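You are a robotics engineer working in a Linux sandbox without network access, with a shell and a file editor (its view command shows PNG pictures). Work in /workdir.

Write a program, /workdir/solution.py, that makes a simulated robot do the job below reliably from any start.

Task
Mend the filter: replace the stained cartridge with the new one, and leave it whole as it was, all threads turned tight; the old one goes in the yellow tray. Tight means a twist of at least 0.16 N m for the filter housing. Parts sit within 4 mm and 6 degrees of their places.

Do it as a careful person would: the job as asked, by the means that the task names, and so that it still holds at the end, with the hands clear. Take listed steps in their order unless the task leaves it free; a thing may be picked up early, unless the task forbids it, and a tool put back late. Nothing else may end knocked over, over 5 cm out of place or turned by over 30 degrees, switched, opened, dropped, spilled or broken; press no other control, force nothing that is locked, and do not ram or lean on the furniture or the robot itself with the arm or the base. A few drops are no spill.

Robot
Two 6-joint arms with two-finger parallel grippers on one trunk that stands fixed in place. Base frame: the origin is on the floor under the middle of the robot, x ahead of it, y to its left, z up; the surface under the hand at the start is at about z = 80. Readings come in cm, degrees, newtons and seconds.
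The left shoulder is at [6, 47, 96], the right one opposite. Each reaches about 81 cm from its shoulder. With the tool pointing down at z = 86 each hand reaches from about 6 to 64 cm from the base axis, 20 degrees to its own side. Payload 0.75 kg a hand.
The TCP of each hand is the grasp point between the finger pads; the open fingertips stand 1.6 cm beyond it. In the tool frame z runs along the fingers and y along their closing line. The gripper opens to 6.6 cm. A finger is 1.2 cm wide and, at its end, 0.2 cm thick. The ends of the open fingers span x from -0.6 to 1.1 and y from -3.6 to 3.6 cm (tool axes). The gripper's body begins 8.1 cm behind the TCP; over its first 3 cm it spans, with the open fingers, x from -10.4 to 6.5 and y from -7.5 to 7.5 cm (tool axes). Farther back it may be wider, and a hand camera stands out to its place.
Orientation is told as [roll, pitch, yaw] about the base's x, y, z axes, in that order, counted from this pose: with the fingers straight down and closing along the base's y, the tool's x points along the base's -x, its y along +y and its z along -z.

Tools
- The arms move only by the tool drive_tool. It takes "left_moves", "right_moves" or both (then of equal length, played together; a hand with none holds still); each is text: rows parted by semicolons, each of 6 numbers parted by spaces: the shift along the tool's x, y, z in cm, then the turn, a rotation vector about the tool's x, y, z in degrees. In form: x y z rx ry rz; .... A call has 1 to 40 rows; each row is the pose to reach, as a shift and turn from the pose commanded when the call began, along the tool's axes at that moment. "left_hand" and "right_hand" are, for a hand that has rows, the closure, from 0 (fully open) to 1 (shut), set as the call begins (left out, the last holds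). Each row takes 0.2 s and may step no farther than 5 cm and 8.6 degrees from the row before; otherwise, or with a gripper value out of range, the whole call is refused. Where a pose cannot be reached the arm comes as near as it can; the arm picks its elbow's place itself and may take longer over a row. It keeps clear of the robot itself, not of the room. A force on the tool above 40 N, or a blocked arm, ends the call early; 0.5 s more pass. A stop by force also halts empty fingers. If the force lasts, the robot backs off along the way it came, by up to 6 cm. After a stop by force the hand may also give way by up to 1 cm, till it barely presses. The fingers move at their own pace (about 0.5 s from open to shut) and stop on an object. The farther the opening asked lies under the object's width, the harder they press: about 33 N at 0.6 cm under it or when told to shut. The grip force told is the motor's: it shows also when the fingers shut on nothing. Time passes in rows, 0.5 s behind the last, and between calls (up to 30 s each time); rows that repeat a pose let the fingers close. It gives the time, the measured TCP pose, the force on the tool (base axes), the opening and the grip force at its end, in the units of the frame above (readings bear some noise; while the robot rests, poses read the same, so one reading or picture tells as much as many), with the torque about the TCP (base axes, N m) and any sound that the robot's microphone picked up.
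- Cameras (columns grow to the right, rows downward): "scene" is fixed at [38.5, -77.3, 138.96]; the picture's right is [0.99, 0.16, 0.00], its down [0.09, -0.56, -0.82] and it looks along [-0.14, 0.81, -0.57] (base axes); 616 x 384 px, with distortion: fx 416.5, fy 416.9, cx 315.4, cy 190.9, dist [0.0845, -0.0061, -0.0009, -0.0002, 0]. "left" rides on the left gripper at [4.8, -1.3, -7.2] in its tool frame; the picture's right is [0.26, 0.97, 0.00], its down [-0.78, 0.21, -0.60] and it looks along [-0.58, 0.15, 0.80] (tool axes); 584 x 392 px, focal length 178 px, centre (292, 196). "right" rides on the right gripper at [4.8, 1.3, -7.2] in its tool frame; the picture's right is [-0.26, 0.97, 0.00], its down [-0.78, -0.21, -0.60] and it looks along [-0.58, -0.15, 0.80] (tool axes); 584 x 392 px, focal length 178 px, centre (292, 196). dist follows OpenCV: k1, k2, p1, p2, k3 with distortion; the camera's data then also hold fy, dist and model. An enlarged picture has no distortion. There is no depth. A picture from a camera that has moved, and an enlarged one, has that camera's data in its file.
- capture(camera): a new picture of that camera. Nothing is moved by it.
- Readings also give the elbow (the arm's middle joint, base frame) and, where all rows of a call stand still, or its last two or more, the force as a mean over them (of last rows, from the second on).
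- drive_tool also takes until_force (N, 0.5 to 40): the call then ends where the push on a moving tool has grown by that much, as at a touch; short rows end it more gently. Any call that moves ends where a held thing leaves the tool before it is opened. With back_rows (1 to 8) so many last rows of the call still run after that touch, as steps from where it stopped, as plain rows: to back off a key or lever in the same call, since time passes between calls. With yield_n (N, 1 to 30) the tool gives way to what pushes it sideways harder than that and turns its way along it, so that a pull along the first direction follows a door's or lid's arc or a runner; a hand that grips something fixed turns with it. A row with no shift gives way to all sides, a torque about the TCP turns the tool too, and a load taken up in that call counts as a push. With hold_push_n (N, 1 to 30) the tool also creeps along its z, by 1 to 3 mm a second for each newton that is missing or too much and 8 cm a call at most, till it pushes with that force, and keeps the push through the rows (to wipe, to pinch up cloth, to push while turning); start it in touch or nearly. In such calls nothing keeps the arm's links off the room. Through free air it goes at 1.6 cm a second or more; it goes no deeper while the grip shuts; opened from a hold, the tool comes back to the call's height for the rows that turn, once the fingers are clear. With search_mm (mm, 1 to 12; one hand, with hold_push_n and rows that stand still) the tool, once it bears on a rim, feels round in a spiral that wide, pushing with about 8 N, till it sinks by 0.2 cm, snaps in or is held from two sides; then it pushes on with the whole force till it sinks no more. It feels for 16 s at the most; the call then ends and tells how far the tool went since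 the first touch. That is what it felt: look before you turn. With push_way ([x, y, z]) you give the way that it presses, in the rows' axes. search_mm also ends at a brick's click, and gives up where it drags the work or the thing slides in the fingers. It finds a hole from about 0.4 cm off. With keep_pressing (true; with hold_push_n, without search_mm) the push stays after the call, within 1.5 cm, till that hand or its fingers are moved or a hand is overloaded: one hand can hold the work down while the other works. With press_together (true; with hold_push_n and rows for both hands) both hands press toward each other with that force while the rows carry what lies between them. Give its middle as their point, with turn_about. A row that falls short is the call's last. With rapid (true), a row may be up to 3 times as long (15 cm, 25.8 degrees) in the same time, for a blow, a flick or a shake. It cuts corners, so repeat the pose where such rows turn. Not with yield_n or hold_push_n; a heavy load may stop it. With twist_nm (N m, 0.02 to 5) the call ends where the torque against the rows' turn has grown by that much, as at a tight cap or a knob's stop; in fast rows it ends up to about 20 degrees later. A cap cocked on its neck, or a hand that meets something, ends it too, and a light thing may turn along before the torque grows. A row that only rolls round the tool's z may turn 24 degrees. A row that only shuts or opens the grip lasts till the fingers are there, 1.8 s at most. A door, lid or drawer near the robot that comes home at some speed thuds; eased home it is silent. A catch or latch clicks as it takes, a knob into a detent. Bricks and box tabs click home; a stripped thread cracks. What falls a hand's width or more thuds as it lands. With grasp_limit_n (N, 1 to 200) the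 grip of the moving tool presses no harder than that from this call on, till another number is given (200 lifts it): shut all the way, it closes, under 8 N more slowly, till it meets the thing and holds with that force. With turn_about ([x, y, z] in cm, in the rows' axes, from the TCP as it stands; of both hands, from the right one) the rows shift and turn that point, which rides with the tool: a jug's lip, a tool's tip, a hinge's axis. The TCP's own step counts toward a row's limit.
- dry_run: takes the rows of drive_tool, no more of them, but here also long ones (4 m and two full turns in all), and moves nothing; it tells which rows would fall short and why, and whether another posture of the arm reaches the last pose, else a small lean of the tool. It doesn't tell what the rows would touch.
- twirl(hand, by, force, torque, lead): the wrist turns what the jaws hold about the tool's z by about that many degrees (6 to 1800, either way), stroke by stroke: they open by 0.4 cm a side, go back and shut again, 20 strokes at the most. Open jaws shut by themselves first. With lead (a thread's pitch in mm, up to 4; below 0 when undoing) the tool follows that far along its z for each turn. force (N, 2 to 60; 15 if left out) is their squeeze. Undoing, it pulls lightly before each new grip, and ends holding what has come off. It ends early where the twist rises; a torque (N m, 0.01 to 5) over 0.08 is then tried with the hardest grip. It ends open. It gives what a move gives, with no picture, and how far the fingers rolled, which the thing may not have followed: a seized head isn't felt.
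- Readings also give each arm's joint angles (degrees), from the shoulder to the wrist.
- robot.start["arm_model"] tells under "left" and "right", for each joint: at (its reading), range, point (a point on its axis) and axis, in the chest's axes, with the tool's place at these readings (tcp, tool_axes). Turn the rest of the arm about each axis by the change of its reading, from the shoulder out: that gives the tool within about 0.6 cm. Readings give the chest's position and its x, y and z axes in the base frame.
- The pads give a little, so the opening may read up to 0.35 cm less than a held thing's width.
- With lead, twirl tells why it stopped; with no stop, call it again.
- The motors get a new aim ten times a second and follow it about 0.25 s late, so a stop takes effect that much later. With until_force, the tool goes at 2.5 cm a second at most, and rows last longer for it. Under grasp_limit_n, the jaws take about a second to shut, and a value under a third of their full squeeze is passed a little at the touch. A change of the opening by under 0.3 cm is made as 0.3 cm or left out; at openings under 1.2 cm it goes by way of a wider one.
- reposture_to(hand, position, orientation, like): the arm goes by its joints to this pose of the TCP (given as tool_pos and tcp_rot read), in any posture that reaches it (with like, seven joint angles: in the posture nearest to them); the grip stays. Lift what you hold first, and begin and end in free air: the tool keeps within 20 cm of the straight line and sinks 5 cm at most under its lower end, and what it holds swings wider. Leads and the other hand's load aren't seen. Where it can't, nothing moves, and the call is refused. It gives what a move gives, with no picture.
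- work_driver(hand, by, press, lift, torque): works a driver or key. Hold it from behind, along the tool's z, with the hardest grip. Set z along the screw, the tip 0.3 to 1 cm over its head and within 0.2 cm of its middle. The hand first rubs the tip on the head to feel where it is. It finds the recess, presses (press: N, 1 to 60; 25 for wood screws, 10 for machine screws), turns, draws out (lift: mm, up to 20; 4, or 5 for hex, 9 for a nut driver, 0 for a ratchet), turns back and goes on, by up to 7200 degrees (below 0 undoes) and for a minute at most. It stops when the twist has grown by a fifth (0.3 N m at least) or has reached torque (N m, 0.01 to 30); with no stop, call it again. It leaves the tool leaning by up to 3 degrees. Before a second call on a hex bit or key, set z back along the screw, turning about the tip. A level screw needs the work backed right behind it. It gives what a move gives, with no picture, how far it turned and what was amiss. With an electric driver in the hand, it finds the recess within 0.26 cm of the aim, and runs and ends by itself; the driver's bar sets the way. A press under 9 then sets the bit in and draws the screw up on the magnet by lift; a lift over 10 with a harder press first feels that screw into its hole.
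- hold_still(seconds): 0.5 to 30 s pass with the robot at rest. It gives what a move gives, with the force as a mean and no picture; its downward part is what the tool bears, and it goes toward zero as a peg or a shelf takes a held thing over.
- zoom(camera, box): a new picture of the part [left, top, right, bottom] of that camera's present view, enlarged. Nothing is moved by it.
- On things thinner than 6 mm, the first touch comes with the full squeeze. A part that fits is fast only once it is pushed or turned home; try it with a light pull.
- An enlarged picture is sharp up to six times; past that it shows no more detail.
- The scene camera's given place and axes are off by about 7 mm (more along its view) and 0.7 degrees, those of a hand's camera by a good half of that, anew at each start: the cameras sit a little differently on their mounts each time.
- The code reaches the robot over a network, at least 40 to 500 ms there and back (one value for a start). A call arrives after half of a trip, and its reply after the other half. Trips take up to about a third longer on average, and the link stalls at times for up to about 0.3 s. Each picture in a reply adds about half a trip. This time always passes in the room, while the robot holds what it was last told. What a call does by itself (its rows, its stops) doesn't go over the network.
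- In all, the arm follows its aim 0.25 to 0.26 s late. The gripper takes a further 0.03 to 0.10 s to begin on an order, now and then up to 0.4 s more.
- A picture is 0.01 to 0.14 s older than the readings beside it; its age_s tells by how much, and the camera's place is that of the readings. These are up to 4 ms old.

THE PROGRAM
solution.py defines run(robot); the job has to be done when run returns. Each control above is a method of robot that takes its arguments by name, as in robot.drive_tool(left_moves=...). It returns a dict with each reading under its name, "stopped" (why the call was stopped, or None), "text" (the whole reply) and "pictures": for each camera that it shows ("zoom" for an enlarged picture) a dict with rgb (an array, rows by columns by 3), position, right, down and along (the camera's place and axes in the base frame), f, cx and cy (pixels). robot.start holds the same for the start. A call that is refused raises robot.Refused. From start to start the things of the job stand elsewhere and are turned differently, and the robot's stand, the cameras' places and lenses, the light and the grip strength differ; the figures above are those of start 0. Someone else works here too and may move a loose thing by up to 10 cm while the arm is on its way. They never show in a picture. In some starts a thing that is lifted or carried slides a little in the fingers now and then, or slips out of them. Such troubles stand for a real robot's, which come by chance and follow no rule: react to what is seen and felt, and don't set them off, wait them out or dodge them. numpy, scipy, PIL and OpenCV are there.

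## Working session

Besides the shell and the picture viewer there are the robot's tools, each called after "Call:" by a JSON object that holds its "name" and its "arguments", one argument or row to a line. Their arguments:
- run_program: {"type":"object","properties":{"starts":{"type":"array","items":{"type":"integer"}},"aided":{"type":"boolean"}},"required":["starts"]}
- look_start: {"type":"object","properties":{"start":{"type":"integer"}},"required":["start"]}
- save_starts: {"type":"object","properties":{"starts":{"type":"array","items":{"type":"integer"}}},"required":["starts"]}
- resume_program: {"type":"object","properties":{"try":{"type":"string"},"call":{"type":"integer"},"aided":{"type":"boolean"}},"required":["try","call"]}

Start 0 reads:
clock: 0.0
left_tool_pos: [27.59, 8.8, 104.96]
left_tcp_rot: [1.2, 0.7, -0.2]
left_force: [-0.8, 0.6, -0.3]
left_ft_torque: [-0.03, -0.02, 0.01]
left_gripper_width: 6.6
left_grasp_force: 0.1
left_joint angles: [60.5, 16.9, 0.0, 69.4, 0.1, 95.1, 60.3]
left_elbow: [13.1, 34.5, 123.01]
right_tool_pos: [34.97, -22.89, 105.06]
right_tcp_rot: [-0.8, 1.0, 0.1]
right_force: [-0.4, -0.1, 0.4]
right_ft_torque: [0.01, 0.0, -0.03]
right_gripper_width: 6.6
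right_grasp_force: 0.1
right_joint angles: [39.8, 4.2, 0.0, 86.6, 0.0, 90.4, 39.6]
right_elbow: [12.3, -41.8, 125.49]
chest position: [0.0, 0.01, 96.0]
chest axes: [[1.0, -0.0002, 0.0], [0.0002, 1.0, 0.0], [0.0, 0.0, 1.0]]
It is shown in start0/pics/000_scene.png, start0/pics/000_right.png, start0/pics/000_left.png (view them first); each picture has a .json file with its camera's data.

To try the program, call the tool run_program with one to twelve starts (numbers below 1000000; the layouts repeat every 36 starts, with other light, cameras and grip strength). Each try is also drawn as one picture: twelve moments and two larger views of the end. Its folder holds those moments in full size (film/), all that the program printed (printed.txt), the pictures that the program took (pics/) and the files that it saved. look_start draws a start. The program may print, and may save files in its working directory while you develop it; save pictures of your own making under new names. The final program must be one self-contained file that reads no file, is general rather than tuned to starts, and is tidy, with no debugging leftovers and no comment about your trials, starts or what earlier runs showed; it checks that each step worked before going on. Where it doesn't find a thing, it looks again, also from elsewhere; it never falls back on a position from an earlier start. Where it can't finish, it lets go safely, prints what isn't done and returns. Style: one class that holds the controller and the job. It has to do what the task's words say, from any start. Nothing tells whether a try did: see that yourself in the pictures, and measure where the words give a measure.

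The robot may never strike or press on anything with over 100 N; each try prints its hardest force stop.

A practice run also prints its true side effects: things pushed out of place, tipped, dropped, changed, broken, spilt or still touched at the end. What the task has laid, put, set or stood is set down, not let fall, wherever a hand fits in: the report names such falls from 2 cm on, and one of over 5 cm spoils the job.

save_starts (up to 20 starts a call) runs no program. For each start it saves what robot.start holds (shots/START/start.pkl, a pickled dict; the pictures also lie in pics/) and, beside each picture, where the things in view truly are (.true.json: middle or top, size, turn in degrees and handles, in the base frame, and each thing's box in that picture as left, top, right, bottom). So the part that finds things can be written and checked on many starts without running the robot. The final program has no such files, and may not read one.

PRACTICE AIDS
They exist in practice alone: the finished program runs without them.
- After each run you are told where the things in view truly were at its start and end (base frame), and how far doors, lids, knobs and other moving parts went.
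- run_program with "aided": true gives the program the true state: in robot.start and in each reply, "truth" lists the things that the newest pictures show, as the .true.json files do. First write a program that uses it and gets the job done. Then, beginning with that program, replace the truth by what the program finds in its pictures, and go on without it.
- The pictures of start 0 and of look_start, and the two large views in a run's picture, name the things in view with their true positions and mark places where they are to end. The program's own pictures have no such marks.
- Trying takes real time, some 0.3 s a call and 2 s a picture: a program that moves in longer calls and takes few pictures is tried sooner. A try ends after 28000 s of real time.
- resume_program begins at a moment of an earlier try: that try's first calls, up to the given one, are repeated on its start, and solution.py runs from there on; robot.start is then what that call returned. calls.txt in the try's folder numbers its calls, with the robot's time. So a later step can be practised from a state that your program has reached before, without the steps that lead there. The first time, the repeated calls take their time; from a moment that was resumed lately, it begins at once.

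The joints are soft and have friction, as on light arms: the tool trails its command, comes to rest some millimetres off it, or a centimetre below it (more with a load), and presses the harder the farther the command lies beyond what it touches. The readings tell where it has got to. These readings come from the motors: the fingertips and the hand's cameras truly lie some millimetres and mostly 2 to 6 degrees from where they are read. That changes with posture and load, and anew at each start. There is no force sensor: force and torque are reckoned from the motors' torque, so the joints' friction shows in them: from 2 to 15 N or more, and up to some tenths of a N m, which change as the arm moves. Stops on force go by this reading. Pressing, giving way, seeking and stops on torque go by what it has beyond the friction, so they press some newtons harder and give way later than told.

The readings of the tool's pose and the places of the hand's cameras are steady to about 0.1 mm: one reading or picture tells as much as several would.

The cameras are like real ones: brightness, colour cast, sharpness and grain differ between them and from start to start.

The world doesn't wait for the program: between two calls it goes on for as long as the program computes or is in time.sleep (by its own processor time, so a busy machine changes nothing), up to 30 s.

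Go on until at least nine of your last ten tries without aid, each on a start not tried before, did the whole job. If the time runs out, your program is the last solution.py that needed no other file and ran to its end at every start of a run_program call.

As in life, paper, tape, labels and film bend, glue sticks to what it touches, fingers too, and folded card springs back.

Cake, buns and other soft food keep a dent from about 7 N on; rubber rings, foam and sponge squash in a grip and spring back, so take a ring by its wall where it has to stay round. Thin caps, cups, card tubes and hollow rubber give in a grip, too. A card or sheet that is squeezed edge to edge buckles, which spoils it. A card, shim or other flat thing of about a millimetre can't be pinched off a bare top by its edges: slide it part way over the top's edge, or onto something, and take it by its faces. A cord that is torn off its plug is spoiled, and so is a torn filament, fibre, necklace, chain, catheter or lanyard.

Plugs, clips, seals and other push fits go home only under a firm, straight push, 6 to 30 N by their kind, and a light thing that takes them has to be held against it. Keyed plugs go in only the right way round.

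```bash
cd /workdir; ls -laR . | head -50; cat start0/pics/*.json; nproc; free -g; python3 -V; python3 -c "import cv2, scipy, numpy; print(cv2.__version__, scipy.__version__, numpy.__version__)"
```

```text
.:
total 16
drwxr-xr-x  4 agent agent 4096 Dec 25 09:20 .
drwxr-xr-x 22 root  root  4096 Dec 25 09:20 ..
drwxr-xr-x  2 agent agent 4096 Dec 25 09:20 pics
drwxr-xr-x  3 agent agent 4096 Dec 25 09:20 start0

./pics:
total 8
drwxr-xr-x 2 agent agent 4096 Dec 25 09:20 .
drwxr-xr-x 4 agent agent 4096 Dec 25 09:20 ..

./start0:
total 12
drwxr-xr-x 3 agent agent 4096 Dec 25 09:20 .
drwxr-xr-x 4 agent agent 4096 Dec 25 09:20 ..
drwxr-xr-x 2 agent agent 4096 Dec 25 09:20 pics

./start0/pics:
total 1160
drwxr-xr-x 2 agent agent   4096 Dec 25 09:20 .
drwxr-xr-x 3 agent agent   4096 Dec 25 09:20 ..
-rw-r--r-- 1 agent agent    192 Jan  1  1970 000_left.json
-rw-r--r-- 1 agent agent 348495 Jan  1  1970 000_left.png
-rw-r--r-- 1 agent agent    199 Jan  1  1970 000_right.json
-rw-r--r-- 1 agent agent 427001 Jan  1  1970 000_right.png
-rw-r--r-- 1 agent agent    274 Jan  1  1970 000_scene.json
-rw-r--r-- 1 agent agent 384389 Jan  1  1970 000_scene.png
{"position": [22.79, 7.37, 112.25], "right": [-0.253, 0.9672, 0.0232], "down": [0.7844, 0.191, 0.5902], "along": [0.5664, 0.1675, -0.807], "f": 178.4, "cx": 292.0, "cy": 196.0, "age_s": 0.039}{"position": [30.35, -21.58, 112.36], "right": [0.2536, 0.9672, -0.0181], "down": [0.7868, -0.1953, 0.5854], "along": [0.5626, -0.1627, -0.8106], "f": 178.4, "cx": 292.0, "cy": 196.0, "age_s": 0.044}{"position": [38.5, -77.3, 138.96], "right": [0.9864, 0.1645, 0.0], "down": [0.0938, -0.5626, -0.8214], "along": [-0.1351, 0.8102, -0.5704], "f": 416.5, "cx": 315.4, "cy": 190.9, "fy": 416.9, "dist": [0.0845, -0.0061, -0.0009, -0.0002, 0], "model": "radial",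 "age_s": 0.055}2
               total        used        free      shared  buff/cache   available
Mem:               3           0           3           0           0           3
Swap:              0           0           0
Python 3.13.15
4.12.0 1.16.1 2.3.5
```

View /workdir/start0/pics/000_scene.png

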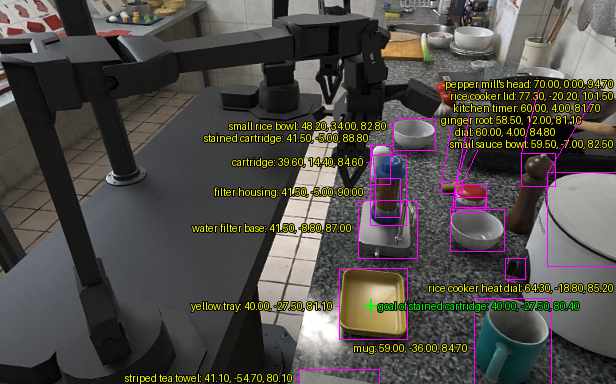

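View /workdir/start0/pics/000_right.png

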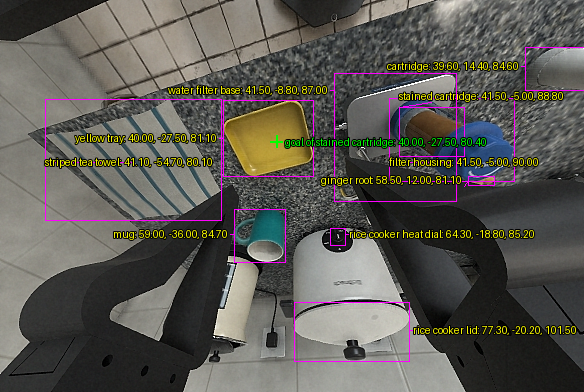

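View /workdir/start0/pics/000_left.png

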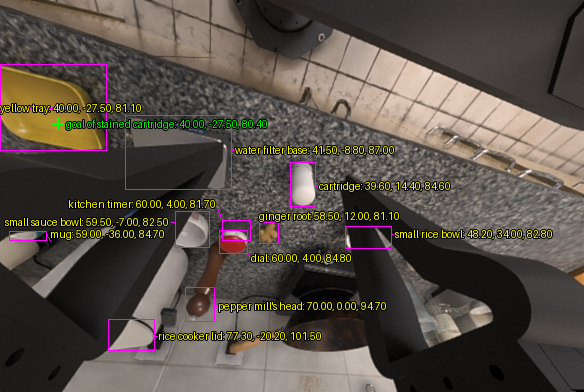

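Call:
{"name": "save_starts", "arguments": {
  "starts": [0,1,2,3,4,5,6,7,8,9,10,11,12,13,14,15,16,17]
}}

```text
shots/0: start.pkl, pics/000_scene.true.json, pics/000_right.true.json, pics/000_left.true.json
shots/1: start.pkl, pics/000_scene.true.json, pics/000_right.true.json, pics/000_left.true.json
shots/2: start.pkl, pics/000_scene.true.json, pics/000_right.true.json, pics/000_left.true.json
shots/3: start.pkl, pics/000_scene.true.json, pics/000_right.true.json, pics/000_left.true.json
shots/4: start.pkl, pics/000_scene.true.json, pics/000_right.true.json, pics/000_left.true.json
shots/5: start.pkl, pics/000_scene.true.json, pics/000_right.true.json, pics/000_left.true.json
shots/6: start.pkl, pics/000_scene.true.json, pics/000_right.true.json, pics/000_left.true.json
shots/7: start.pkl, pics/000_scene.true.json, pics/000_right.true.json, pics/000_left.true.json
shots/8: start.pkl, pics/000_scene.true.json, pics/000_right.true.json, pics/000_left.true.json
shots/9: start.pkl, pics/000_scene.true.json, pics/000_right.true.json, pics/000_left.true.json
shots/10: start.pkl, pics/000_scene.true.json, pics/000_right.true.json, pics/000_left.true.json
shots/11: start.pkl, pics/000_scene.true.json, pics/000_right.true.json, pics/000_left.true.json
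shots/12: start.pkl, pics/000_scene.true.json, pics/000_right.true.json, pics/000_left.true.json
shots/13: start.pkl, pics/000_scene.true.json, pics/000_right.true.json, pics/000_left.true.json
shots/14: start.pkl, pics/000_scene.true.json, pics/000_right.true.json, pics/000_left.true.json
shots/15: start.pkl, pics/000_scene.true.json, pics/000_right.true.json, pics/000_left.true.json
shots/16: start.pkl, pics/000_scene.true.json, pics/000_right.true.json, pics/000_left.true.json
shots/17: start.pkl, pics/000_scene.true.json, pics/000_right.true.json, pics/000_left.true.json
```

```bash
cd /workdir; cat shots/0/pics/000_scene.true.json; echo; python3 -c "
import pickle
d=pickle.load(open('shots/0/start.pkl','rb'))
for k,v in d.items():
    if k=='pictures':
        for c,p in v.items(): print(c,{a:(b if a!='rgb' else b.shape) for a,b in p.items()})
    else: print(k,repr(v))
"
```

```text
{"time_s": 0.0, "things": [{"name": "cartridge", "centre": [39.6, 14.4, 84.6], "size": [4.4, 4.4, 9.2], "yaw": 41.0, "tilt": 0, "foot_top_z": [80.0, 89.2], "box": [370, 145, 390, 184]}, {"name": "filter housing", "centre": [41.5, -5.0, 90.0], "size": [6.2, 6.0, 14.0], "yaw": -90.0, "tilt": 0, "foot_top_z": [83.0, 97.0], "box": [370, 155, 406, 225]}, {"name": "stained cartridge", "centre": [41.5, -5.0, 88.8], "size": [4.4, 4.4, 9.2], "yaw": -90.0, "tilt": 0, "foot_top_z": [84.2, 93.4], "box": [375, 178, 400, 217]}, {"name": "scrap", "top": [40.0, -27.5, 80.4], "size": [12.1, 9.6], "yaw": -88.0}, {"name": "yellow tray", "centre": [40.0, -27.5, 81.1], "size": [13.5, 11.0, 2.2], "yaw": -88.0, "tilt": 0, "foot_top_z": [80.0, 82.2], "box": [339, 268, 407, 339]}, {"name": "water filter base", "centre": [41.5, -8.8, 87.0], "size": [18.7, 10.4, 14.1], "yaw": -90.0, "tilt": 0, "foot_top_z": [80.0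, 94.1], "box": [358, 200, 417, 258]}, {"name": "mug", "centre": [59.0, -36.0, 84.7], "size": [11.6, 7.8, 9.5], "yaw": -120.0, "tilt": 0, "foot_top_z": [80.0, 89.5], "handles": [[56.3, -40.7, 85.5]], "box": [474, 298, 551, 385]}, {"name": "rice cooker heat dial", "centre": [64.3, -18.8, 85.2], "handles": [[64.5, -18.8, 85.2]], "moves": "turns", "axis": [-0.99, 0.1, 0.0], "pivot": [65.4, -18.9, 85.2], "now": 210.0, "shut_open": [210.0, 0.0], "box": [505, 258, 525, 279]}, {"name": "small sauce bowl", "centre": [59.5, -7.0, 82.5], "size": [10.0, 10.0, 5.1], "yaw": -120.0, "tilt": 0, "foot_top_z": [80.0, 85.1], "box": [450, 209, 504, 251]}, {"name": "dial", "centre": [60.0, 4.0, 84.8], "moves": "turns", "axis": [0.0, 0.0, -1.0], "pivot": [60.0, 4.0, 83.9], "now": 0.0, "shut_open": [0.0, 355.0], "box": [455, 184, 486, 207]}, {"name": "ginger root", "centre": [58.5, 12.0, 81.1], "size": [7.0, 5.0, 2.1], "yaw": -10.0, "tilt": 0, "foot_top_z": [80.0, 82.1], "box": [441, 181, 462, 193]}, {"name": "small rice bowl", "centre": [48.2, 34.0, 82.8], "size": [11.6, 11.6, 5.7], "yaw": -100.0, "tilt": 0, "foot_top_z": [80.0, 85.7], "box": [393, 119, 435, 150]}, {"name": "kitchen timer", "centre": [60.0, 4.0, 81.7], "size": [6.2, 6.2, 3.4], "yaw": -100.0, "tilt": 0, "foot_top_z": [80.0, 83.4], "box": [453, 197, 485, 212]}, {"name": "striped tea towel", "centre": [41.1, -54.7, 80.1], "corners": [[51.6, -67.7, 80.3], [52.1, -42.0, 80.1], [29.8, -41.2, 80.1], [29.4, -67.0, 80.1]], "top_z": 80.3, "own_corners": [[29.8, -41.2, 80.1], [29.4, -67.0, 80.1], [51.6, -67.7, 80.3], [52.1, -42.0, 80.1]], "lies_open": 1.0, "box": [299, 369, 379, 385]}, {"name": "rice cooker lid", "centre": [77.3, -20.2, 101.5], "size": [24.0, 23.6, 6.3], "yaw": -96.0, "tilt": 0, "foot_top_z": [98.3, 104.6], "handles":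 [[77.3, -20.2, 103.8]], "box": [547, 172, 635, 266]}, {"name": "pepper mill's head", "centre": [70.0, 0.0, 94.7], "moves": "turns", "axis": [0.0, 0.0, 1.0], "pivot": [70.0, 0.0, 92.3], "now": 0.0, "shut_open": [0.0, 360.0], "box": [521, 153, 555, 186]}]}
stopped None
text 'clock: 0.0\nleft_tool_pos: [27.59, 8.8, 104.96]\nleft_tcp_rot: [1.2, 0.7, -0.2]\nleft_force: [-0.8, 0.6, -0.3]\nleft_ft_torque: [-0.03, -0.02, 0.01]\nleft_gripper_width: 6.6\nleft_grasp_force: 0.1\nleft_joint angles: [60.5, 16.9, 0.0, 69.4, 0.1, 95.1, 60.3]\nleft_elbow: [13.1, 34.5, 123.01]\nright_tool_pos: [34.97, -22.89, 105.06]\nright_tcp_rot: [-0.8, 1.0, 0.1]\nright_force: [-0.4, -0.1, 0.4]\nright_ft_torque: [0.01, 0.0, -0.03]\nright_gripper_width: 6.6\nright_grasp_force: 0.1\nright_joint angles: [39.8, 4.2, 0.0, 86.6, 0.0, 90.4, 39.6]\nright_elbow: [12.3, -41.8, 125.49]\nchest position: [0.0, 0.01, 96.0]\nchest axes: [[1.0, -0.0002, 0.0], [0.0002, 1.0, 0.0], [0.0, 0.0, 1.0]]'
clock 0.0
left_tool_pos [27.59, 8.8, 104.96]
left_tcp_rot [1.2, 0.7, -0.2]
left_force [-0.8, 0.6, -0.3]
left_ft_torque [-0.03, -0.02, 0.01]
left_gripper_width 6.6
left_grasp_force 0.1
left_joint angles [60.5, 16.9, 0.0, 69.4, 0.1, 95.1, 60.3]
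left_elbow [13.1, 34.5, 123.01]
right_tool_pos [34.97, -22.89, 105.06]
right_tcp_rot [-0.8, 1.0, 0.1]
right_force [-0.4, -0.1, 0.4]
right_ft_torque [0.01, 0.0, -0.03]
right_gripper_width 6.6
right_grasp_force 0.1
right_joint angles [39.8, 4.2, 0.0, 86.6, 0.0, 90.4, 39.6]
right_elbow [12.3, -41.8, 125.49]
chest position [0.0, 0.01, 96.0]
chest axes [[1.0, -0.0002, 0.0], [0.0002, 1.0, 0.0], [0.0, 0.0, 1.0]]
scene {'position': array([ 38.5 , -77.3 , 138.96]), 'right': array([0.9864, 0.1645, 0.    ]), 'down': array([ 0.0938, -0.5626, -0.8214]), 'along': array([-0.1351,  0.8102, -0.5704]), 'f': 416.5, 'cx': 315.4, 'cy': 190.9, 'fy': 416.9, 'dist': array([ 0.0845, -0.0061, -0.0009, -0.0002,  0.    ]), 'model': 'radial', 'age_s': 0.055, 'rgb': (384, 616, 3)}
right {'position': array([ 30.35, -21.58, 112.36]), 'right': array([ 0.2536,  0.9672, -0.0181]), 'down': array([ 0.7868, -0.1953,  0.5854]), 'along': array([ 0.5626, -0.1627, -0.8106]), 'f': 178.4, 'cx': 292.0, 'cy': 196.0, 'age_s': 0.044, 'rgb': (392, 584, 3)}
left {'position': array([ 22.79,   7.37, 112.25]), 'right': array([-0.253 ,  0.9672,  0.0232]), 'down': array([0.7844, 0.191 , 0.5902]), 'along': array([ 0.5664,  0.1675, -0.807 ]), 'f': 178.4, 'cx': 292.0, 'cy': 196.0, 'age_s': 0.039, 'rgb': (392, 584, 3)}
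arm_model {'left': {'at': [60.51, 16.88, 0.0, 69.41, 0.06, 95.07, 60.3], 'range': [[-175.0, 175.0], [-104.0, 70.0], [0.0, 0.0], [2.0, 178.0], [-175.0, 175.0], [-105.0, 126.0], [-175.0, 175.0]], 'point': [[6.0, 47.0, -4.8], [6.0, 47.0, 0.0], [6.0, 47.0, 0.0], [13.09, 34.46, 26.98], [22.92, 17.09, 28.27], [27.83, 8.4, 28.92], [27.7, 8.61, 18.45]], 'axis': [[0.0, 0.0, -1.0], [0.8704, 0.4923, 0.0], [0.0, 0.0, 0.0], [0.8704, 0.4923, 0.0], [-0.4913, 0.8686, -0.0647], [0.8705, 0.4922, -0.001], [0.0126, -0.0202, 0.9997]], 'slides': [False, False, False, False, False, False, False], 'tcp': [27.59, 8.81, 8.95], 'tool_axes': [[-0.9999, 0.0028, 0.0119], [0.0031, 0.9998, 0.0202], [-0.0118, 0.0202, -0.9997]]}, 'right': {'at': [39.77, 4.24, 0.0, 86.63, 0.01, 90.42, 39.59], 'range': [[-175.0, 175.0], [-104.0, 70.0], [0.0, 0.0], [2.0, 178.0], [-175.0, 175.0], [-105.0, 126.0], [-175.0, 175.0]], 'point': [[6.0, -47.0, -4.81], [6.0, -47.0, 0.0], [6.0, -47.0, 0.0], [12.27, -41.78, 29.48], [27.64, -28.99, 29.17], [35.33, -22.6, 29.02], [35.14, -22.75, 18.55]], 'axis': [[0.0, 0.0, 1.0], [-0.6396, 0.7687, 0.0], [0.0, 0.0, 0.0], [-0.6396, 0.7687, 0.0], [0.7686, 0.6396, -0.0152], [-0.6396, 0.7687, 0.0002], [-0.0174, -0.0143, -0.9997]], 'slides': [False, False, False, False, False, False, False], 'tcp': [34.99, -22.88, 9.05], 'tool_axes': [[-0.9999, -0.0021, 0.0166], [-0.0023, 0.9999, -0.0142], [-0.0166, -0.0143, -0.9998]]}}
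```

Call:
{"name": "save_starts", "arguments": {
  "starts": [18,19,20,21,22,23,24,25,26,27,28,29,30,31,32,33,34,35]
}}

```text
shots/18: start.pkl, pics/000_scene.true.json, pics/000_right.true.json, pics/000_left.true.json
shots/19: start.pkl, pics/000_scene.true.json, pics/000_right.true.json, pics/000_left.true.json
shots/20: start.pkl, pics/000_scene.true.json, pics/000_right.true.json, pics/000_left.true.json
shots/21: start.pkl, pics/000_scene.true.json, pics/000_right.true.json, pics/000_left.true.json
shots/22: start.pkl, pics/000_scene.true.json, pics/000_right.true.json, pics/000_left.true.json
shots/23: start.pkl, pics/000_scene.true.json, pics/000_right.true.json, pics/000_left.true.json
shots/24: start.pkl, pics/000_scene.true.json, pics/000_right.true.json, pics/000_left.true.json
shots/25: start.pkl, pics/000_scene.true.json, pics/000_right.true.json, pics/000_left.true.json
shots/26: start.pkl, pics/000_scene.true.json, pics/000_right.true.json, pics/000_left.true.json
shots/27: start.pkl, pics/000_scene.true.json, pics/000_right.true.json, pics/000_left.true.json
shots/28: start.pkl, pics/000_scene.true.json, pics/000_right.true.json, pics/000_left.true.json
shots/29: start.pkl, pics/000_scene.true.json, pics/000_right.true.json, pics/000_left.true.json
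shots/30: start.pkl, pics/000_scene.true.json, pics/000_right.true.json, pics/000_left.true.json
shots/31: start.pkl, pics/000_scene.true.json, pics/000_right.true.json, pics/000_left.true.json
shots/32: start.pkl, pics/000_scene.true.json, pics/000_right.true.json, pics/000_left.true.json
shots/33: start.pkl, pics/000_scene.true.json, pics/000_right.true.json, pics/000_left.true.json
shots/34: start.pkl, pics/000_scene.true.json, pics/000_right.true.json, pics/000_left.true.json
shots/35: start.pkl, pics/000_scene.true.json, pics/000_right.true.json, pics/000_left.true.json
```

```bash
cd /workdir; cat > tab.py <<'E'
import json,pickle,glob
for s in range(36):
    th={}
    for c in ('left','right','scene'):
        for t in json.load(open(f'shots/{s}/pics/000_{c}.true.json'))['things']: th[t['name']]=t
    d=pickle.load(open(f'shots/{s}/start.pkl','rb'))
    print(s, 'L',d['left_tool_pos'],'R',d['right_tool_pos'],'cam',d['scene']['position'], d['chest position'])
    for n in ('cartridge','filter housing','stained cartridge','yellow tray','water filter base'):
        t=th.get(n)
        if t: print('    ',n,t['centre'],t['size'],t['yaw'],t['foot_top_z'])
        else: print('    ',n,'MISSING')
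    print('     others:',[ (n,t.get('centre')) for n,t in th.items() if n not in ('cartridge','filter housing','stained cartridge','yellow tray','water filter base','scrap') and t.get('centre',[99])[0]<56])
E
python3 tab.py
```

```text
Traceback (most recent call last):
  File "/workdir/tab.py", line 7, in <module>
    print(s, 'L',d['left_tool_pos'],'R',d['right_tool_pos'],'cam',d['scene']['position'], d['chest position'])
                                                                  ~^^^^^^^^^
KeyError: 'scene'
```

```bash
cd /workdir; cat > mont.py <<'E'
import pickle,cv2,numpy as np,sys
for k in range(3):
    ims=[]
    for s in range(12*k,12*k+12):
        d=pickle.load(open(f'shots/{s}/start.pkl','rb'))
        im=d['scene']['rgb'][:,:,::-1].copy()
        im=cv2.resize(im,(616,384))
        cv2.putText(im,str(s),(5,25),0,0.9,(0,255,255),2)
        ims.append(im)
    cv2.imwrite(f'pics/m{k}.png',np.vstack([np.hstack(ims[i*3:i*3+3]) for i in range(4)]))
E
python3 mont.py
```

```text
Traceback (most recent call last):
  File "/workdir/mont.py", line 6, in <module>
    im=d['scene']['rgb'][:,:,::-1].copy()
       ~^^^^^^^^^
KeyError: 'scene'
```

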